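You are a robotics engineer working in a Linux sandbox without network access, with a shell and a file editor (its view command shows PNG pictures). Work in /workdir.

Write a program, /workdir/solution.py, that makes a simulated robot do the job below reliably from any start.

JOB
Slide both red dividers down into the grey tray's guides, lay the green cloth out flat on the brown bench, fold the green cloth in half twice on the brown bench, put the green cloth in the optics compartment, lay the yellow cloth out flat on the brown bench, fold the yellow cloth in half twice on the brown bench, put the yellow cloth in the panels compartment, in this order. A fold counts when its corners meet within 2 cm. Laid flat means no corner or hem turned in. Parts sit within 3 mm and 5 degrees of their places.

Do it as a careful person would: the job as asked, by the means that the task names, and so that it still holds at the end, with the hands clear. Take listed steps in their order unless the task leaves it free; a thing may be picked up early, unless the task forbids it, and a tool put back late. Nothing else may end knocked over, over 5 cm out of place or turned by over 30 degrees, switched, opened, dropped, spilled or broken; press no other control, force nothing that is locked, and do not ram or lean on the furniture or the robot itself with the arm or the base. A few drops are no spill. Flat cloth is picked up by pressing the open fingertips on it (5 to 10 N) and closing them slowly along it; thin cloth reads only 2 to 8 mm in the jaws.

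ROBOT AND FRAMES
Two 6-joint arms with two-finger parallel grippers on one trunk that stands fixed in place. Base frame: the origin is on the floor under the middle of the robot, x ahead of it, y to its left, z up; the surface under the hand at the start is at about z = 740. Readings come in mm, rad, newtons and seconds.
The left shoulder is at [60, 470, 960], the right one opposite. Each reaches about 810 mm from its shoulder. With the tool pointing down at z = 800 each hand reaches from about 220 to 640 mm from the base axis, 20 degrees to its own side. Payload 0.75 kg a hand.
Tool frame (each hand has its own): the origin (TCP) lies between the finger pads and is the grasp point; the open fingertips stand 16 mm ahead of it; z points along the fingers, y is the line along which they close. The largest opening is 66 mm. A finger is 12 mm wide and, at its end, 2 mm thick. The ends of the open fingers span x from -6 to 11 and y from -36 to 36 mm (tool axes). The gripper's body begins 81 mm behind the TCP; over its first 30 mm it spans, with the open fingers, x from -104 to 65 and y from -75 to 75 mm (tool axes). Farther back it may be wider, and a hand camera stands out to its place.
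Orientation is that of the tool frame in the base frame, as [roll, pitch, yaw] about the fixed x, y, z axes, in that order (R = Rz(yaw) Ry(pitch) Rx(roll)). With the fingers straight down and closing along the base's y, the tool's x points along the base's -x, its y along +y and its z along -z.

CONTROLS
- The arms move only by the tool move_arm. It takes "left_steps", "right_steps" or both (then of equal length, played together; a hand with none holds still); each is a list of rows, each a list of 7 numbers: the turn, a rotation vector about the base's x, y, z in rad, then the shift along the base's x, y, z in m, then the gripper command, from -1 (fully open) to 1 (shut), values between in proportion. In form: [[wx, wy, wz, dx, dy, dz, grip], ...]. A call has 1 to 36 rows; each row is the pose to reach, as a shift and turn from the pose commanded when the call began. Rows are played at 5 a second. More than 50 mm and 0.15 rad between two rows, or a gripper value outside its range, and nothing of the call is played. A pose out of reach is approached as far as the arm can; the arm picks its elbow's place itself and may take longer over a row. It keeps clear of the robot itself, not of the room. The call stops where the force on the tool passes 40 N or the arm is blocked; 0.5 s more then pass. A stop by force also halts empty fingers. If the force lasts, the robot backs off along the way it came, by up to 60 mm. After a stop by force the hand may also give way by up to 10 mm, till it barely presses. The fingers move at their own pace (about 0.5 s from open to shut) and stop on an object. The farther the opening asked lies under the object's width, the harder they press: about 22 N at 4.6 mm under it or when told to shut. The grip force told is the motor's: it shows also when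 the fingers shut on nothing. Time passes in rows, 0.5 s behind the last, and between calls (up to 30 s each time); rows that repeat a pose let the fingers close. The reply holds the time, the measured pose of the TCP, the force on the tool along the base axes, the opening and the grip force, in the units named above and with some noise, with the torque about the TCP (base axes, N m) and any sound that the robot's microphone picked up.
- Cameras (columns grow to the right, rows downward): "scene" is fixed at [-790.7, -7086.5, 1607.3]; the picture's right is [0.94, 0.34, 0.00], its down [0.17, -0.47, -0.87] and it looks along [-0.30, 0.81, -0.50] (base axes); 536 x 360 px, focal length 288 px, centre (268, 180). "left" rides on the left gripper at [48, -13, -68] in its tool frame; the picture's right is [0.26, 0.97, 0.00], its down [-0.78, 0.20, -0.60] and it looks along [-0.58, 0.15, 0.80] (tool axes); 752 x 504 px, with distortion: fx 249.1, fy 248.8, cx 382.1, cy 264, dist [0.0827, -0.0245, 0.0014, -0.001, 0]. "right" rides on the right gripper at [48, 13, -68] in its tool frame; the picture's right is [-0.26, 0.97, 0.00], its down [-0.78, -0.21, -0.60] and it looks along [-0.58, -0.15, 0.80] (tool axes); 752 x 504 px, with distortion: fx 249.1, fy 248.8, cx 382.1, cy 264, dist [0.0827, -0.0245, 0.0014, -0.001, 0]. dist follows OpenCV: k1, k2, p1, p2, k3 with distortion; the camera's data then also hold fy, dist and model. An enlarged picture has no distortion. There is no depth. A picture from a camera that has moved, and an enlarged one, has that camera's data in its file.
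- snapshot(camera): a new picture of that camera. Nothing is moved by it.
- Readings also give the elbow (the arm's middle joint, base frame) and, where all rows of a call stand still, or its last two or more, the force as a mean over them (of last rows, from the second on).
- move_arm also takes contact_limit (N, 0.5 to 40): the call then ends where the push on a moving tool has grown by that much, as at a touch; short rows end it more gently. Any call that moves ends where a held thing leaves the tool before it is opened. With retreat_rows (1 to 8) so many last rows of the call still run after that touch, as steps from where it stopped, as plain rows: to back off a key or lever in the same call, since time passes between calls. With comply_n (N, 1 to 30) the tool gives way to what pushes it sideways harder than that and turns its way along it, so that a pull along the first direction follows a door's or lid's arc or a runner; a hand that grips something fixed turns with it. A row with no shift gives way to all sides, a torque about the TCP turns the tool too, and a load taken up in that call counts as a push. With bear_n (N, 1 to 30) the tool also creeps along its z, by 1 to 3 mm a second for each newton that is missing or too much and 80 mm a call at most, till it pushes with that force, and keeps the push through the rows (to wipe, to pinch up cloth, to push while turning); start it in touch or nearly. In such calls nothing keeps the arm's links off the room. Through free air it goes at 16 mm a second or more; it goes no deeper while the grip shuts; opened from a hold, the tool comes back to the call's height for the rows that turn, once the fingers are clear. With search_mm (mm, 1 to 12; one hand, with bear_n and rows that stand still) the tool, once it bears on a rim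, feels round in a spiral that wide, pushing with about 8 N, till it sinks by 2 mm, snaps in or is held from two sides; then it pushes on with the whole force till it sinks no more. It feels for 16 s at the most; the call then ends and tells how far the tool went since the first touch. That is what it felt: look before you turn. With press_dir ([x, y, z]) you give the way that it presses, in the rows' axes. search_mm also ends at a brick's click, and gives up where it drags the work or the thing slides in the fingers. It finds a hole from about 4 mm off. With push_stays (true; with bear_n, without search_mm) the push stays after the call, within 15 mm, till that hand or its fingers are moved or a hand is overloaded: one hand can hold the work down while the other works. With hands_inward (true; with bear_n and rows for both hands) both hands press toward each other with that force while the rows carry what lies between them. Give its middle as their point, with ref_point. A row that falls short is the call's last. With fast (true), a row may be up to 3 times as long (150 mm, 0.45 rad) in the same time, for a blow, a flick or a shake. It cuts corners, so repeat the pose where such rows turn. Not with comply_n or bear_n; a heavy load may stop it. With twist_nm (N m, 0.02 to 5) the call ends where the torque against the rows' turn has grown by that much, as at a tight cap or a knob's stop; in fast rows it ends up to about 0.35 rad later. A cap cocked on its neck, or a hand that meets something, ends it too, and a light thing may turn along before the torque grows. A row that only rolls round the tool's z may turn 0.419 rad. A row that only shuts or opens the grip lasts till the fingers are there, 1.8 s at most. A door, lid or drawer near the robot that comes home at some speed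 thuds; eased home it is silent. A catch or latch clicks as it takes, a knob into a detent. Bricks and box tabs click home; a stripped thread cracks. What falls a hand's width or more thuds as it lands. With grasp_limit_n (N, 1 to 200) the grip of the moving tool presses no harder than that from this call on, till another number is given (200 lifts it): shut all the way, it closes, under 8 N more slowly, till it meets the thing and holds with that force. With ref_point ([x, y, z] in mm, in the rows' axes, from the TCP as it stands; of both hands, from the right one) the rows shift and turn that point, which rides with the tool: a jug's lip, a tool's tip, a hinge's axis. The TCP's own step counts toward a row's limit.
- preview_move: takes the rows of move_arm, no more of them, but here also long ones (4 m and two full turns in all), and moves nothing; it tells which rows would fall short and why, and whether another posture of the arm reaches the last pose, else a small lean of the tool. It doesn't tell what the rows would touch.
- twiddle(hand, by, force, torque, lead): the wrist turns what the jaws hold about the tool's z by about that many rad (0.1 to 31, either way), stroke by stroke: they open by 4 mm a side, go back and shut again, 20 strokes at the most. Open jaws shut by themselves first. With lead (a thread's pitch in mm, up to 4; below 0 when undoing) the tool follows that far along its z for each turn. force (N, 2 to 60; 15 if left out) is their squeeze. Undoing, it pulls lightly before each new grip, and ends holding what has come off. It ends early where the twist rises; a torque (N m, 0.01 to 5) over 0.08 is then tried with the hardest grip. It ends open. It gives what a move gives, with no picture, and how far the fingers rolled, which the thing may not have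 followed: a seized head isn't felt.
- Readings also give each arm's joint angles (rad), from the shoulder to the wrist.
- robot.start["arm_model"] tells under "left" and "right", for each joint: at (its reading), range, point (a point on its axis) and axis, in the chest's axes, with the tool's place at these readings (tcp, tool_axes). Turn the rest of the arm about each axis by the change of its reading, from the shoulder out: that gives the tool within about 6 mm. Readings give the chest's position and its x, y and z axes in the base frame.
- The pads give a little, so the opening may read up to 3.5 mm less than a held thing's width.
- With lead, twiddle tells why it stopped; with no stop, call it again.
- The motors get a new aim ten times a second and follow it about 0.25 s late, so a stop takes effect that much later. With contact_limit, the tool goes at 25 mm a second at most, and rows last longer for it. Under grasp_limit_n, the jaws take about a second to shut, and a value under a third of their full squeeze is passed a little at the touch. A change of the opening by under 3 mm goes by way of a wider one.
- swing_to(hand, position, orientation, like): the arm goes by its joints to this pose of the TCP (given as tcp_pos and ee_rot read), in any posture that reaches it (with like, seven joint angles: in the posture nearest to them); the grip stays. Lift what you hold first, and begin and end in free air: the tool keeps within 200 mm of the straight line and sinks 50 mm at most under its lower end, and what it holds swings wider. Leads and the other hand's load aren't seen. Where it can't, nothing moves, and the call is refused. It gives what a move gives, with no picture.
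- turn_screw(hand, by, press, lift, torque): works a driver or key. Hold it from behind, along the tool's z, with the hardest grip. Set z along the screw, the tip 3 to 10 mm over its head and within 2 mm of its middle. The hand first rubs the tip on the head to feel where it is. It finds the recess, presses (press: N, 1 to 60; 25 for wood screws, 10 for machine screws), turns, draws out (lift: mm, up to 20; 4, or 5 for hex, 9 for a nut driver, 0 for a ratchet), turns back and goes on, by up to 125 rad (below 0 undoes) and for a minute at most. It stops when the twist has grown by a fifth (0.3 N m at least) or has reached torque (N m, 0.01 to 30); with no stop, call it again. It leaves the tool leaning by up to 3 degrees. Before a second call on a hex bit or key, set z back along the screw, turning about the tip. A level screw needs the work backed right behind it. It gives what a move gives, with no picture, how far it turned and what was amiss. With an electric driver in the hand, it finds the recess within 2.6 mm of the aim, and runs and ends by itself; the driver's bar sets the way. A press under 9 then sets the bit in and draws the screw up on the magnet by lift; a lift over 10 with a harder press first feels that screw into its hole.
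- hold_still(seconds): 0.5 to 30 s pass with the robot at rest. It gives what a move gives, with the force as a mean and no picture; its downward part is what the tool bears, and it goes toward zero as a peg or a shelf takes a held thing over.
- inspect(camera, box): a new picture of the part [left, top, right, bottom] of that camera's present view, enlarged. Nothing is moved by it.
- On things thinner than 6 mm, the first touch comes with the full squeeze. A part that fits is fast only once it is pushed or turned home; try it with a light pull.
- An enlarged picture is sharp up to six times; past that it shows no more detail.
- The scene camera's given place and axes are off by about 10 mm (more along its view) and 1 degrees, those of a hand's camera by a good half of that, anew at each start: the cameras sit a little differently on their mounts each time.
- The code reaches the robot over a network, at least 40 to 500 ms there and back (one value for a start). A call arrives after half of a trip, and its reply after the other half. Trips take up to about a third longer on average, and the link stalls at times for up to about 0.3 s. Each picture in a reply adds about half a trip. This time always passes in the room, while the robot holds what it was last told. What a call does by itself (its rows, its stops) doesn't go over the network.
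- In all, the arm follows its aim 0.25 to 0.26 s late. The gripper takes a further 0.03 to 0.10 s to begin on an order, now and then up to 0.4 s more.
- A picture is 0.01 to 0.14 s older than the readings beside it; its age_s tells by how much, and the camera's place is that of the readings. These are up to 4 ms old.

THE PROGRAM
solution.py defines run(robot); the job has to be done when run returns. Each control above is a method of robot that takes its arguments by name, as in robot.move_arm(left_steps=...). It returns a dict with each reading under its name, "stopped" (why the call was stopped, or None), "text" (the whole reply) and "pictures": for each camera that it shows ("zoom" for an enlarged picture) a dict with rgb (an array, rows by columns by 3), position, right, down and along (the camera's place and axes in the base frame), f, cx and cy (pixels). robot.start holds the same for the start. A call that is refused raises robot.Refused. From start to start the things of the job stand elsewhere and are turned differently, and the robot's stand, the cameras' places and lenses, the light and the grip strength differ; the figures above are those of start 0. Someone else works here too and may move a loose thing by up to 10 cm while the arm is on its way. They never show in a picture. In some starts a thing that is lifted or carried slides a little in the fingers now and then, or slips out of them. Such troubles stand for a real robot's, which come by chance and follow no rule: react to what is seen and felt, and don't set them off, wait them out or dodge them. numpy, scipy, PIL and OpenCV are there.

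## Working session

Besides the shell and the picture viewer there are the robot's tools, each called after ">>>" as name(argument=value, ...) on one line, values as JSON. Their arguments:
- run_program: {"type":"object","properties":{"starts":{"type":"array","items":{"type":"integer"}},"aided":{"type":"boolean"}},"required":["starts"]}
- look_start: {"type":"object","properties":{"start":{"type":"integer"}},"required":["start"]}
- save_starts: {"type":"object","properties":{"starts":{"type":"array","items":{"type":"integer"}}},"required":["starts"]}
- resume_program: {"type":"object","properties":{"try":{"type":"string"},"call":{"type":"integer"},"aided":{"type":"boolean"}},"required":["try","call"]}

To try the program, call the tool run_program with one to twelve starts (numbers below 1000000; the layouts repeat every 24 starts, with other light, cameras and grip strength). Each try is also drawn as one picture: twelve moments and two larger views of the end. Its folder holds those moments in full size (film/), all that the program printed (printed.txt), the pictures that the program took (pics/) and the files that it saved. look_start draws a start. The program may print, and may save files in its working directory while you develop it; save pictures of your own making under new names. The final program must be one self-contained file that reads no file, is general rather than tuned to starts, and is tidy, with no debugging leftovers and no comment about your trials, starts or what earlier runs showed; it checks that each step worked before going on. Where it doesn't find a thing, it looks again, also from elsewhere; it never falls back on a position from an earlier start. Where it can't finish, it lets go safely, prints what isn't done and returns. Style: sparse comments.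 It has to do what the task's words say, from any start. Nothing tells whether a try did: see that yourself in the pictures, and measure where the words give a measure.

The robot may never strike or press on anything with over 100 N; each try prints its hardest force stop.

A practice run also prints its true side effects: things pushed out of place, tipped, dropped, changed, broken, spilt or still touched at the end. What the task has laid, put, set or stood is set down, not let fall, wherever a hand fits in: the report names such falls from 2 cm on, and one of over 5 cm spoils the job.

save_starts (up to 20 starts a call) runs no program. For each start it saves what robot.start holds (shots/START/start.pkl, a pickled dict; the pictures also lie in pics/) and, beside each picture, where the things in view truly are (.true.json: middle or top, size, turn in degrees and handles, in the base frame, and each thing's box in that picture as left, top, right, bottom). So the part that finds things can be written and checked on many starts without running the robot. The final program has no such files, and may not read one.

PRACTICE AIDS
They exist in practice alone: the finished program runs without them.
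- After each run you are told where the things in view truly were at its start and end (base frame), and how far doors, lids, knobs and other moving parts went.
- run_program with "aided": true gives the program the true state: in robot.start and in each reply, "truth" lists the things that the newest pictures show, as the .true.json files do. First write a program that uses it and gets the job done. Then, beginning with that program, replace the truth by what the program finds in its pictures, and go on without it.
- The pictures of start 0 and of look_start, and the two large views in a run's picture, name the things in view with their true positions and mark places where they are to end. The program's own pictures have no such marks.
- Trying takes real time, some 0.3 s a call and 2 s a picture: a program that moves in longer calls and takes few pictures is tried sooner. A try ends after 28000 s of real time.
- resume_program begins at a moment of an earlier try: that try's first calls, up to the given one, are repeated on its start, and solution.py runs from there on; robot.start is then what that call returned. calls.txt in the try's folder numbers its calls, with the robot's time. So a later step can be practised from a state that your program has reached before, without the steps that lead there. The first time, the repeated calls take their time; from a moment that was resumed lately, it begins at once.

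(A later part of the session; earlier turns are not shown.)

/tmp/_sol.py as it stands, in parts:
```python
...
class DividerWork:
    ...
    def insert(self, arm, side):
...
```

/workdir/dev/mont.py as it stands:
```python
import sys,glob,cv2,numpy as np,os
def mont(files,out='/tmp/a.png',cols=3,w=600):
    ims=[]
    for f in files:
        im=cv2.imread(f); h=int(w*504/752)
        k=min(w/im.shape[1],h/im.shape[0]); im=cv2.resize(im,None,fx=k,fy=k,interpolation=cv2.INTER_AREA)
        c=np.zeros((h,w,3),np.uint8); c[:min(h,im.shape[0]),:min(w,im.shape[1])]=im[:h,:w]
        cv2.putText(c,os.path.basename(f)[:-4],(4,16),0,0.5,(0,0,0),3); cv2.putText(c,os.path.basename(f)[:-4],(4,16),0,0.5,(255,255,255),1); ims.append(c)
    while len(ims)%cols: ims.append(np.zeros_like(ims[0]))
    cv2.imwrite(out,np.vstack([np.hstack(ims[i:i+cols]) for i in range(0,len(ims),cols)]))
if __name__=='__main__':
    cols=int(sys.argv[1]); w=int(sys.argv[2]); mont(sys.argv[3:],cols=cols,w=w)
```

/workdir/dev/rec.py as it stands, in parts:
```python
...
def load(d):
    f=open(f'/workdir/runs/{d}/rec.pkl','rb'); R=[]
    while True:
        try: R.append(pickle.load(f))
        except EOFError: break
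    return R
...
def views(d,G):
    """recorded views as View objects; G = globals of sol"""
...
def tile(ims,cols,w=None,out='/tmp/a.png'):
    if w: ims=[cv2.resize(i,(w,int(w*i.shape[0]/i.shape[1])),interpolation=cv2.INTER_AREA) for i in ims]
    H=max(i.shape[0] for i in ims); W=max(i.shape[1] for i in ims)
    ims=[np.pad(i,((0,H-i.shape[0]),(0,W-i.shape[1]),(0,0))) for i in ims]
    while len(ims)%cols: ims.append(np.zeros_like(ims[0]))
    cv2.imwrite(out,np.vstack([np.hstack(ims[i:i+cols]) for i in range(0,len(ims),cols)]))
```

```bash
cd /workdir; cat dev/x4.py dev/dbg.py dev/build.py dev/rec.py dev/x3.py dev/sol.py
```

```text
def tc(colour):
    t=truth(colour+' cloth')
    return (np.array(t[0]['own_corners'])+_LOG['off'],t[0]['lies_open'],t[0]['top_z']) if t else None
def tlog(tag,colour):
    t=tc(colour)
    trace(tag,*( [t[0].round().astype(int).tolist(),t[1],t[2]] if t else ['no truth']))
def draw_sheet(sh,*pts):
    ims=[]
    for v in sh.views:
        px=v.project(raised(sh.plan.xy,2)).astype(np.float32)
        ims.append(cv2.remap(v.rgb[...,::-1],px[...,0],px[...,1],cv2.INTER_LINEAR))
    im=ims[0].copy() if len(ims)==1 else (ims[0]//2+ims[1]//2)
    cv2.polylines(im,[np.rint(sh.plan.cells(sh.outline)).astype(np.int32)],True,(255,255,255),1)
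    for p in pts: cv2.circle(im,tuple(int(x) for x in sh.plan.cells(p)),4,(0,0,255),1)
    cv2.imwrite(f"d_{_LOG['n']:04d}_sheet.jpg",np.rot90(im[::-1],1))
def look(c,arms,colour,target,reach=230):
    c.go({a:(*c.viewpoint(a,raised(target)),66) for a in arms},rest=1)
    box=raised(np.array(target[:2])+reach*CORNER_SIGNS[::2,:2])
    return Sheet([c.snap(a) for a in arms],colour,target)
def take(c,h,arm,colour,tip,out,inset=16,side=0.0,opening=40):
    xy=tip-inset*out+side*across(out)
    plan=h.plan_pinch({arm:(xy,heading(out))})
    if plan is None: raise Failure('no pinch')
    h.hover(plan[1],opening); c.snap(arm); tlog('before pinch',colour); trace('aim',xy)
    ok=h.pinch(plan[1],opening); c.snap(arm); tlog('after pinch',colour)
    return ok
def lay_two(c,h,colour,yc,x0=265,x1=565):
    L,R=c.left,c.right
    span=norm(L.tip-R.tip)
    yaw={a:a.bearing(vec(450,yc+120*a.side)) for a in c.arms}
    def at(x,hh,s): return {a:h.held_pose(a,raised(vec(x,yc+a.side*s/2),hh),yaw[a]) for a in c.arms}
    c.move({a:[h.held_pose(a,raised(a.tip,150),*yaw_and_lean(a.pose[1]))] for a in c.arms},step=30)
    mid=at(360,265,max(span-20,190))
    c.move({a:[mid[a]] for a in c.arms},step=22)
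    span=h.stretch(); c.snap(L); tlog('stretched %.0f'%span,colour)
    span-=4
    pts=[at(x0,265,span)]
    c.move({a:[p[a] for p in pts] for a in c.arms},step=20,rest=2)
    pts=[at(x0+20,235,span),at(x0+130,125,span),at(x1-50,35,span),at(x1,8,span)]
    c.move({a:[p[a] for p in pts] for a in c.arms},step=18)
    c.snap(L); tlog('laid',colour); trace(L.tip,R.tip,L.width,R.width)
def drag_one(c,h,arm,colour,start,way):
    o=c.other(arm)
    yaw=yaw_and_lean(arm.pose[1])[0]
    top=raised(start,365)
    c.move({arm:[h.held_pose(arm,raised(arm.tip,200),yaw),h.held_pose(arm,raised(arm.tip,365),yaw),h.held_pose(arm,top,arm.bearing(top))],
            o:[(*c.viewpoint(o,raised(start,90),height=300,back=330),66)]},step=30,rest=3)
    Lh,off=hang_length(c.snap(o),colour,arm.tip); tlog('hang %.0f %.0f'%(Lh,off),colour)
    yaw=arm.bearing(top)
    c.move({arm:[h.held_pose(arm,raised(start+way*d,hh),yaw) for d,hh in ((0,min(Lh+15,365)),(25,Lh-20),(Lh*0.6,Lh*0.42),(Lh+5,30),(Lh+35,10))]},step=22)
    return Lh
def run(robot):
    st=int(_os.getcwd().split('start')[-1])
    c=Cell(robot); views=c.survey()
    _LOG['off']=np.r_[(c.scene.bench.centre[:2]-[t for t in robot.start['truth'] if t['name']=='brown bench'][0]['top'][:2]),0]
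    views=[views[i] for i in (0,1,8,9,14,15,16,17)]
    DividerWork(c,views).run()
    h=Hands(c); L,R=c.left,c.right
    colour='green' if st!=2 else 'yellow'
    c.let_go()
    sh=Sheet(views,colour,(500,250)); sh=look(c,[L],colour,sh.centre); tlog('heap',colour)
    tip,out=sh.farthest(sh.centre); draw_sheet(sh,tip)
    if not take(c,h,L,colour,tip,out): raise Failure('miss 0')
    yc=max(0,c.scene.tray.centre[1]+94+170)
    Lh=drag_one(c,h,L,colour,vec(340,yc-60),direction(1.45) if colour=='green' else direction(0.9))
    sh=look(c,[R],colour,vec(360,yc)); tlog('dragged',colour)
    tip,out=sh.farthest(L.tip); draw_sheet(sh,tip); d=norm(tip-L.tip[:2]); trace('tail',tip,out,d)
    if d>295:
        A=L
        ring=sh.outline[np.abs(norm(sh.outline-tip)-65)<1.5]
        e=ring[np.abs((ring-tip)@across(unit(tip-L.tip[:2]))).argmax()]
        tip,out=sh.tip_near(e); tip=e
        ok=take(c,h,R,colour,tip,out,inset=10,opening=32)
    else:
        A=R; ok=take(c,h,R,colour,tip,out)
    if not ok: raise Failure('miss 1')
    for it in range(3):
        lay_two(c,h,colour,yc)
        B=c.other(A); line=unit((B.tip-A.tip)[:2]); span=norm(B.tip-A.tip)
        h.release([B])
        sh=look(c,[B],colour,vec(440,yc)); tlog('look area %.0f'%sh.area,colour)
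        if sh.area>47000: break
        tip,out=sh.tip_near(sh.outline[np.abs((sh.outline-A.tip[:2])@across(line)).argmax()]); draw_sheet(sh,tip); trace('tail',tip,out,norm(tip-A.tip[:2]))
        if not take(c,h,B,colour,tip,out): raise Failure('miss 2')
    h.release([a for a in c.arms if a.opening==0])
    sh=look(c,[L,R],colour,vec(440,yc)); tlog('final area %.0f'%sh.area,colour); q=quadrangle(sh.outline); draw_sheet(sh,*q); trace(q.round(),norm(q-np.roll(q,1,0)))
    c.snap(L,around=raised(sh.outline,0)+np.c_[unit(sh.outline-sh.centre)*25,0*sh.outline[:,0]])
    _pk.dump(({a.name:(a.errors,a.mount,a.told_mount) for a in c.arms},[(b.centre,b.R,b.half) for b in (c.scene.bench,c.scene.tray)],_LOG['off']),open('state.pkl','wb'))
import pickle as _pk, time as _tm, os as _os
np.set_printoptions(precision=2, suppress=True, linewidth=200)
_LOG = {"t": 0.0, "n": 0, "t0": _tm.time(), "pics": 0, "out": None, "truth": None}
def trace(*a):
    if _LOG["out"] is None: _LOG["out"] = open(_os.environ.get("TRACE", "out.txt"), "a")
    print(f"[{_LOG['t']:.0f}s c{_LOG['n']} r{_tm.time()-_LOG['t0']:.0f}]", *[round(float(x), 2) if isinstance(x, (float, np.floating)) else x for x in a], file=_LOG["out"], flush=True)
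def _rec(*a):
    with open("rec.pkl", "ab") as f: _pk.dump(a, f)
def trace_call(steps, options):
    _rec("call", steps, options)
def trace_reply(m, reply):
    _LOG["t"] = reply["time_s"]; _LOG["n"] += 1
    _rec("reply", {k: v for k, v in reply.items() if k != "pictures"})
    if reply["stopped"]: trace("STOP", reply["stopped"][:110])
    for line in reply["text"].splitlines():
        if "sound" in line or "heard" in line or "short" in line or "reach" in line: trace("TEXT", line[:200])
def trace_view(view, reply, tag):
    _LOG["n"] += 1; _LOG["pics"] += 1; _LOG["truth"] = reply.get("truth")
    view.id = _LOG["n"]
    _rec("view", _LOG["n"], tag, view.arm.name, dict(K=view.K, dist=view.dist, told=view.told, p=view.p, R=view.R, q=view.arm.q, width=view.width, mount=view.arm.mount), reply.get("truth"))
def truth(name):
    return [t for t in _LOG["truth"] or [] if t["name"] == name]
def trace_image(name, im):
    cv2.imwrite(f"d_{_LOG['n']:04d}_{name}.png", im)
def trace_box(view, *boxes):
    im = view.rgb[..., ::-1].copy()
    for box, col in zip(boxes[::-1], [(0, 255, 0), (255, 200, 0)]):
        c = box.corners()
        for i, j in box.outline(view.p):
            px = view.project(np.linspace(c[i], c[j], 20)); cv2.polylines(im, [np.rint(px * 16).astype(np.int32)], False, col, 1, cv2.LINE_AA, 4)
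    cv2.imwrite(f"d_{_LOG['n']:04d}_box.jpg", im)
import sys,glob,re
def build(final=False,extra=None,upto=None):
    parts=sorted(glob.glob('/workdir/src/p*.py'))
    txt=[open(p).read().rstrip()+'\n' for p in parts]
    if final:
        s='\n\n'.join(txt)
        return ''.join(l for l in s.splitlines(True) if not l.rstrip().endswith('#dbg'))
    s='\n\n'.join(txt)+'\n\n'+open('/workdir/dev/dbg.py').read()
    for e in extra or []: s+='\n\n'+open(e).read()
    if extra: s+='\n\n_run=run\ndef run(robot):\n    import traceback\n    try: _run(robot)\n    except Exception as e: trace("CRASH",traceback.format_exc()); print("CRASH",repr(e)[:100])\n'
    return s
if __name__=='__main__':
    a=sys.argv[1:]
    s=build('--final' in a,[x for x in a if not x.startswith('--')])
    compile(s,'solution.py','exec'); open('/workdir/solution.py','w').write(s); print('built',len(s.splitlines()),'lines')
import pickle, glob, os, numpy as np, cv2
def load(d):
    f=open(f'/workdir/runs/{d}/rec.pkl','rb'); R=[]
    while True:
        try: R.append(pickle.load(f))
        except EOFError: break
    return R
def start(n): return pickle.load(open(f'/workdir/shots/{n%24}/start.pkl','rb'))
def views(d,G):
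    """recorded views as View objects; G = globals of sol"""
    st=int(d.split('start')[1]); S=start(st)
    V=[r for r in load(d) if r[0]=='view']
    P=[p for p in sorted(glob.glob(f'/workdir/runs/{d}/pics/*.png'),key=lambda p:int(os.path.basename(p).split('_')[0])) if int(os.path.basename(p).split('_')[0])>0 and 'scene' not in os.path.basename(p)]
    if len(P)!=len(V): print('pics',len(P),'views',len(V))
    out=[]
    for r,p in zip(V,P[-len(V):] if len(P)>len(V) else P):
        v=G['View'].__new__(G['View']); a=G['Arm'](r[3],S); a.mount=r[4]['mount']; a.q=r[4]['q']
        v.known_masks=None; v.arm=a; v.file=p; v.id=r[1]; v.tag=r[2]; v.truth=r[5]
        for k,x in r[4].items(): setattr(v,k,x)
        v.rgb=cv2.imread(p)[...,::-1].copy(); out.append(v)
    return out
def tile(ims,cols,w=None,out='/tmp/a.png'):
    if w: ims=[cv2.resize(i,(w,int(w*i.shape[0]/i.shape[1])),interpolation=cv2.INTER_AREA) for i in ims]
    H=max(i.shape[0] for i in ims); W=max(i.shape[1] for i in ims)
    ims=[np.pad(i,((0,H-i.shape[0]),(0,W-i.shape[1]),(0,0))) for i in ims]
    while len(ims)%cols: ims.append(np.zeros_like(ims[0]))
    cv2.imwrite(out,np.vstack([np.hstack(ims[i:i+cols]) for i in range(0,len(ims),cols)]))
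def run(robot):
    c=Cell(robot); views=c.survey()
    DividerWork(c,[views[i] for i in (0,1,8,9,14,15,16,17)]).run()
    c.let_go(); c.snap(c.right)
    trace('END',c.scene.tray.centre,[(t["centre"], t["yaw"], t["tilt"]) for t in truth("divider")+truth('cloth tray')])
import os; os.environ.setdefault('TRACE','/tmp/tr.txt'); open(os.environ['TRACE'],'w').close()
import build as _b
open('/tmp/_sol.py','w').write(_b.build())
exec(compile(open('/tmp/_sol.py').read(),'/tmp/_sol.py','exec'))
__all__=[k for k in globals() if not k.startswith('__')]
```

View /workdir/start0/pics/000_scene.png

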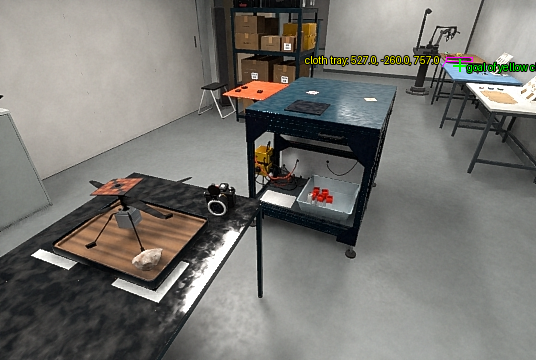

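```bash
cd /workdir; ls runs | tail -8; ls runs/017_start0 runs/017_start2 2>/dev/null | head -80; python3 -c "
import json
for t in json.load(open('shots/0/pics/000_scene.true.json')) if True else []: print(t)
" 2>&1 | cut -c1-900
```

```text
016_start3
016_start4
017_start0
017_start2
017_start3
017_start4
017_start6
017_start9
runs/017_start0:
calls.txt
d_0030_box.jpg
d_0034_box.jpg
d_0036_box.jpg
d_0045_box.jpg
d_0049_box.jpg
d_0051_box.jpg
d_0053_box.jpg
d_0062_box.jpg
d_0065_sheet.jpg
d_0074_sheet.jpg
film
film.png
out.txt
pics
printed.txt
rec.pkl
solution.py

runs/017_start2:
calls.txt
d_0030_box.jpg
d_0034_box.jpg
d_0036_box.jpg
d_0045_box.jpg
d_0049_box.jpg
d_0051_box.jpg
d_0056_box.jpg
d_0059_box.jpg
d_0063_box.jpg
d_0065_box.jpg
d_0075_box.jpg
d_0078_sheet.jpg
d_0087_sheet.jpg
d_0103_sheet.jpg
d_0123_sheet.jpg
film
film.png
out.txt
pics
printed.txt
rec.pkl
solution.py
state.pkl
time_s
things
```

```bash
cd /workdir; grep -v -E "refit|held|tray|candidate|mount|scene|over|entered|grasp" runs/017_start2/out.txt | cut -c1-260; python3 - <<'E'
import sys; sys.path.insert(0,'dev')
import rec
R=[r for r in rec.load('017_start2') if r[0]=='view']
for t in R[-2][5]: print(t)
E
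python3 dev/mont.py 4 400 runs/017_start2/d_*sheet.jpg runs/017_start9/d_*sheet.jpg
```

```text
[37s c27 r42] dividers [(array([343.46,  25.98, 762.07]), np.float64(52.2), np.float64(1.0)), (array([577.32,  39.91, 761.64]), np.float64(172.1), np.float64(1.0))]
 [-89.23  -0.97  14.18]] [-3.4 -1.5 -1. ]
 [-88.87  -0.19  14.12]] [-3.1 -1.7  0.3]
       [-89.2 ,  -2.1 ,  -1.16]]), -1: array([[ 89.9 ,   0.71,  -0.5 ],
       [-89.1 ,   1.74,  -1.24]])} [([498.0, -210.0, 766.0], 0), ([456.0, -209.0, 766.0], 0)]
[132s c78 r114] heap [[460, 370, 745], [527, 327, 740], [561, 213, 741], [489, 324, 759]] 0.24 795.0
[135s c80 r117] before pinch [[460, 370, 745], [527, 327, 740], [561, 213, 741], [489, 324, 759]] 0.24 795.0
[135s c80 r117] aim [493.69 388.03]
[144s c81 r136] pinch [('left', 1.9, array([-0.49, -2.38, 16.4 ]), np.float64(-79.0), np.float64(0.0))]
[144s c82 r137] after pinch [[484, 374, 741], [527, 327, 741], [561, 213, 741], [488, 314, 741]] 0.21 804.0
[152s c84 r154] hang 284 49 [[338, -26, 1096], [334, -9, 928], [351, -66, 846], [367, -57, 959]] 0.15 1148.0
[159s c87 r173] dragged [[539, 231, 743], [427, 121, 743], [397, 15, 741], [530, 112, 751]] 0.31 785.0
[159s c87 r174] tail [398.96  16.81] [-0.76 -0.65] 269.92
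[163s c89 r180] before pinch [[539, 231, 743], [427, 121, 743], [397, 15, 741], [530, 112, 751]] 0.31 785.0
[163s c89 r180] aim [411.18  27.13]
[167s c90 r187] pinch [('right', 1.9, array([ 0.55, -1.92, 10.73]), np.float64(40.0), np.float64(0.3))]
[167s c91 r189] after pinch [[539, 230, 743], [433, 110, 750], [393, 11, 757], [528, 110, 752]] 0.27 785.0
[175s c94 r210] STOP stopped in row 12 (right hand): the force on the tool changed by as much as was asked; the commanded pose now 
[175s c94 r210] stretch 234.0 316.99 0.41 -1.29 1.9 1.9
[176s c95 r213] STOP stopped in row 3 (right hand): the force on the tool changed by as much as was asked; the commanded pose now l
[176s c95 r213] stretch 316.99 319.45 -0.09 -0.78 1.9 1.9
[176s c96 r214] stretched 319 [[355, 196, 993], [368, 54, 896], [340, -120, 1020], [410, 76, 871]] 0.18 1034.0
[184s c99 r235] laid [[570, 194, 741], [473, 55, 741], [545, -110, 759], [557, 81, 741]] 0.31 788.0
[184s c99 r235] [565.14 210.76 750.07] [562.54 -95.49 757.54] 1.9 1.9
[190s c103 r252] look area 27124 [[579, 170, 769], [470, 47, 741], [545, -110, 759], [554, 74, 741]] 0.4 776.0
[190s c103 r252] tail [471.22  49.94] [-1.   -0.07] 171.93
[194s c105 r261] before pinch [[579, 170, 769], [470, 47, 741], [545, -110, 759], [554, 74, 741]] 0.4 776.0
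[194s c105 r261] aim [487.18  51.06]
[198s c106 r273] pinch [('left', 1.9, array([-0.46,  0.44, 12.82]), np.float64(-11.0), np.float64(0.3))]
[198s c107 r275] after pinch [[572, 160, 766], [469, 46, 741], [545, -110, 759], [557, 75, 741]] 0.38 776.0
[205s c110 r288] STOP stopped in row 2 (right hand): the force on the tool changed by as much as was asked; the commanded pose now l
[205s c110 r288] stretch 191.33 195.79 0.59 -0.5 1.9 1.9
[205s c111 r290] stretched 196 [[374, 179, 784], [341, 157, 990], [343, -58, 1016], [379, -51, 804]] 0.13 1019.0
[213s c114 r307] laid [[385, 221, 747], [548, 154, 743], [548, -57, 752], [386, -23, 741]] 0.75 775.0
[213s c114 r307] [565.05 149.43 750.95] [566.3  -42.62 753.07] 1.9 1.9
[220s c118 r323] look area 57733 [[386, 222, 747], [541, 135, 741], [549, -57, 752], [387, -22, 741]] 0.81 775.0
[226s c123 r333] final area 59418 [[386, 222, 747], [542, 135, 741], [579, -72, 747], [387, -22, 741]] 0.83 765.0
[226s c123 r333] [[621. 184.]
 [376. 233.]
 [369. -34.]
 [609. -52.]] [235.79 249.66 266.94 240.22]
{'name': 'divider', 'centre': [498.0, -210.0, 766.0], 'size': [179.0, 12.0, 44.0], 'yaw': -90.0, 'tilt': 0, 'foot_top_z': [744.0, 788.0]}
{'name': 'divider', 'centre': [456.0, -210.0, 766.0], 'size': [179.0, 12.0, 44.0], 'yaw': 90.0, 'tilt': 0, 'foot_top_z': [744.0, 788.0]}
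{'name': 'green cloth', 'centre': [329.0, 439.0, 757.0], 'corners': [[275.0, 494.0, 748.0], [338.0, 326.0, 742.0], [373.0, 356.0, 758.0], [394.0, 522.0, 742.0]], 'top_z': 786.0, 'own_corners': [[324.0, 431.0, 740.0], [302.0, 369.0, 769.0], [338.0, 326.0, 742.0], [394.0, 522.0, 742.0]], 'lies_open': 0.29}
{'name': 'brown bench', 'top': [585.0, 100.0, 740.0], 'size': [1180.0, 680.0], 'yaw': -90.0}
{'name': 'optics compartment', 'top': [365.0, -210.0, 744.0], 'size': [176.0, 166.0], 'yaw': -90.0}
{'name': 'yellow cloth', 'centre': [485.0, 78.0, 743.0], 'corners': [[360.0, -20.0, 741.0], [568.0, -71.0, 747.0], [573.0, 157.0, 749.0], [375.0, 223.0, 747.0]], 'top_z': 765.0, 'own_corners': [[375.0, 223.0, 747.0], [531.0, 136.0, 741.0], [568.0, -71.0, 747.0], [376.0, -21.0, 741.0]], 'lies_open': 0.83}
{'name': 'panels compartment', 'top': [589.0, -211.0, 744.0], 'size': [176.0, 166.0], 'yaw': -90.0}
{'name': 'cloth tray', 'centre': [477.0, -211.0, 757.0], 'size': [188.0, 402.0, 34.0], 'yaw': -90.0, 'tilt': 0, 'foot_top_z': [740.0, 774.0]}
```

View /tmp/a.png

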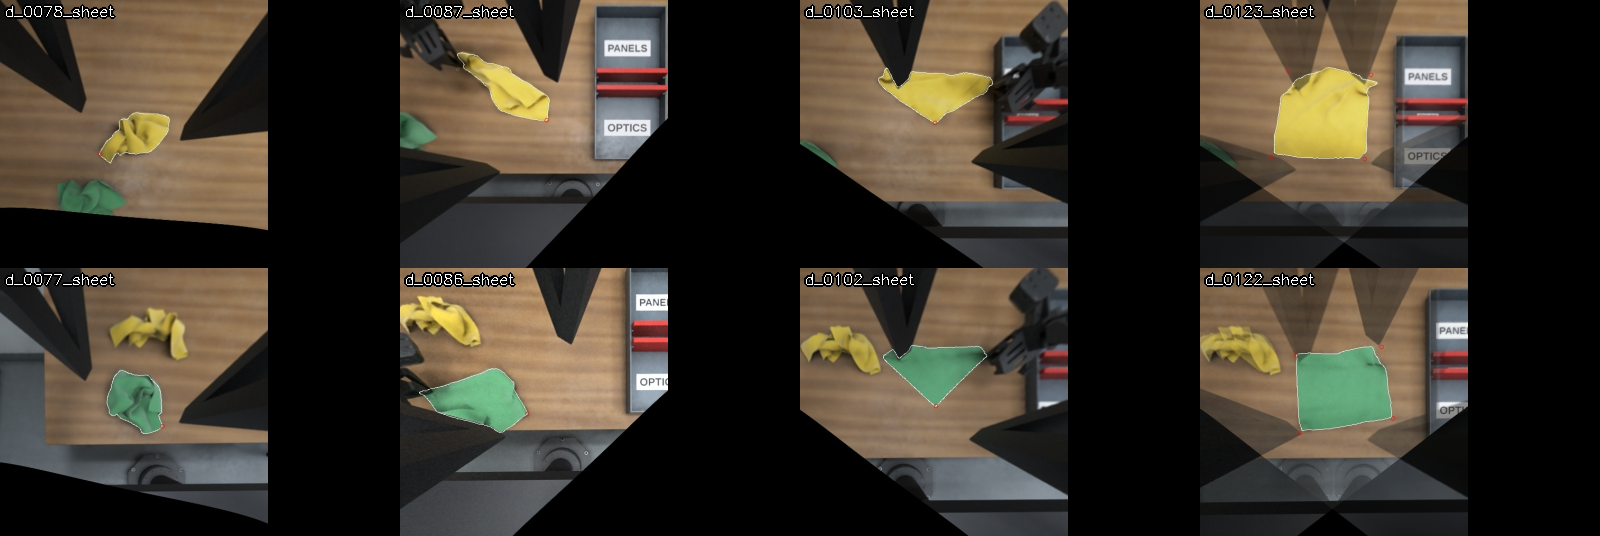

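```bash
cd /workdir; grep -E "pinch|laid|look|final|stretched|tail|aim" runs/017_start9/out.txt | cut -c1-200 | tail -22; python3 - <<'E'
import sys; sys.path.insert(0,'dev')
from sol import *
import rec
ims=[]
for d in ('017_start2','017_start9'):
    V=rec.views(d,globals())
    print([(v.id,v.arm.name[0],v.tag) for v in V[-10:]])
    for v in V[-8:-4]:
        ims.append(cv2.resize(v.rgb[150:450,200:600,::-1],None,fx=1.2,fy=1.2))
rec.tile(ims,4)
E
```

```text
[157s c79 r139] before pinch [[377, 295, 740], [328, 225, 749], [367, 269, 766], [452, 347, 741]] 0.29 790.0
[157s c79 r139] aim [334.95 236.96]
[163s c80 r146] pinch [('left', 1.6, array([-0.04,  0.8 , 16.39]), np.float64(-113.0), np.float64(0.0))]
[163s c81 r148] after pinch [[378, 294, 741], [331, 224, 742], [363, 266, 762], [452, 347, 741]] 0.29 790.0
[180s c86 r180] tail [326.4   19.13] [-0.24 -0.97] 271.31
[184s c88 r187] before pinch [[357, 55, 750], [386, 265, 742], [344, 150, 741], [340, 28, 741]] 0.48 776.0
[184s c88 r187] aim [330.24  34.66]
[194s c89 r205] pinch [('right', 2.8, array([-2.23,  1.48, 13.22]), np.float64(76.0), np.float64(0.15))]
[194s c90 r207] after pinch [[338, 62, 756], [384, 266, 743], [264, 193, 676], [329, 37, 749]] 0.51 767.0
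[204s c95 r237] stretched 288 [[431, -38, 901], [366, 127, 995], [308, 9, 890], [352, -144, 999]] 0.34 1016.0
[213s c98 r259] laid [[501, -67, 741], [575, 121, 750], [423, 0, 741], [563, -139, 748]] 0.4 763.0
[220s c102 r284] look area 27875 [[501, -71, 741], [564, 115, 775], [424, -5, 741], [563, -141, 747]] 0.4 775.0
[220s c102 r284] tail [427.73  -5.17] [-1.   -0.05] 191.92
[224s c104 r292] before pinch [[501, -71, 741], [565, 115, 775], [425, -5, 741], [563, -141, 747]] 0.4 775.0
[224s c104 r292] aim [443.71  -4.39]
[235s c105 r315] pinch [('left', 1.6, array([-1.18,  0.22, 15.17]), np.float64(-27.0), np.float64(0.3))]
[235s c106 r318] after pinch [[500, -72, 741], [556, 107, 773], [433, 1, 740], [563, -142, 746]] 0.41 773.0
[243s c110 r337] stretched 194 [[363, -133, 787], [352, 87, 765], [350, 104, 995], [361, -97, 1006]] 0.14 1019.0
[251s c113 r353] laid [[393, -162, 741], [355, 90, 746], [560, 100, 741], [566, -92, 750]] 0.75 763.0
[260s c117 r366] look area 52420 [[394, -162, 741], [355, 90, 746], [543, 98, 742], [566, -93, 748]] 0.74 757.0
[277s c122 r387] final area 53703 [[394, -162, 741], [355, 90, 746], [540, 99, 742], [565, -101, 751]] 0.75 757.0
[(99, 'l', 'snap'), (103, 'l', 'snap'), (105, 'l', 'snap'), (107, 'l', 'snap'), (111, 'l', 'snap'), (114, 'l', 'snap'), (118, 'l', 'snap'), (122, 'l', 'snap'), (123, 'r', 'snap'), (124, 'l', 'zoom')]
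[(98, 'l', 'snap'), (102, 'l', 'snap'), (104, 'l', 'snap'), (106, 'l', 'snap'), (110, 'l', 'snap'), (113, 'l', 'snap'), (117, 'l', 'snap'), (121, 'l', 'snap'), (122, 'r', 'snap'), (123, 'l', 'zoom')]
```

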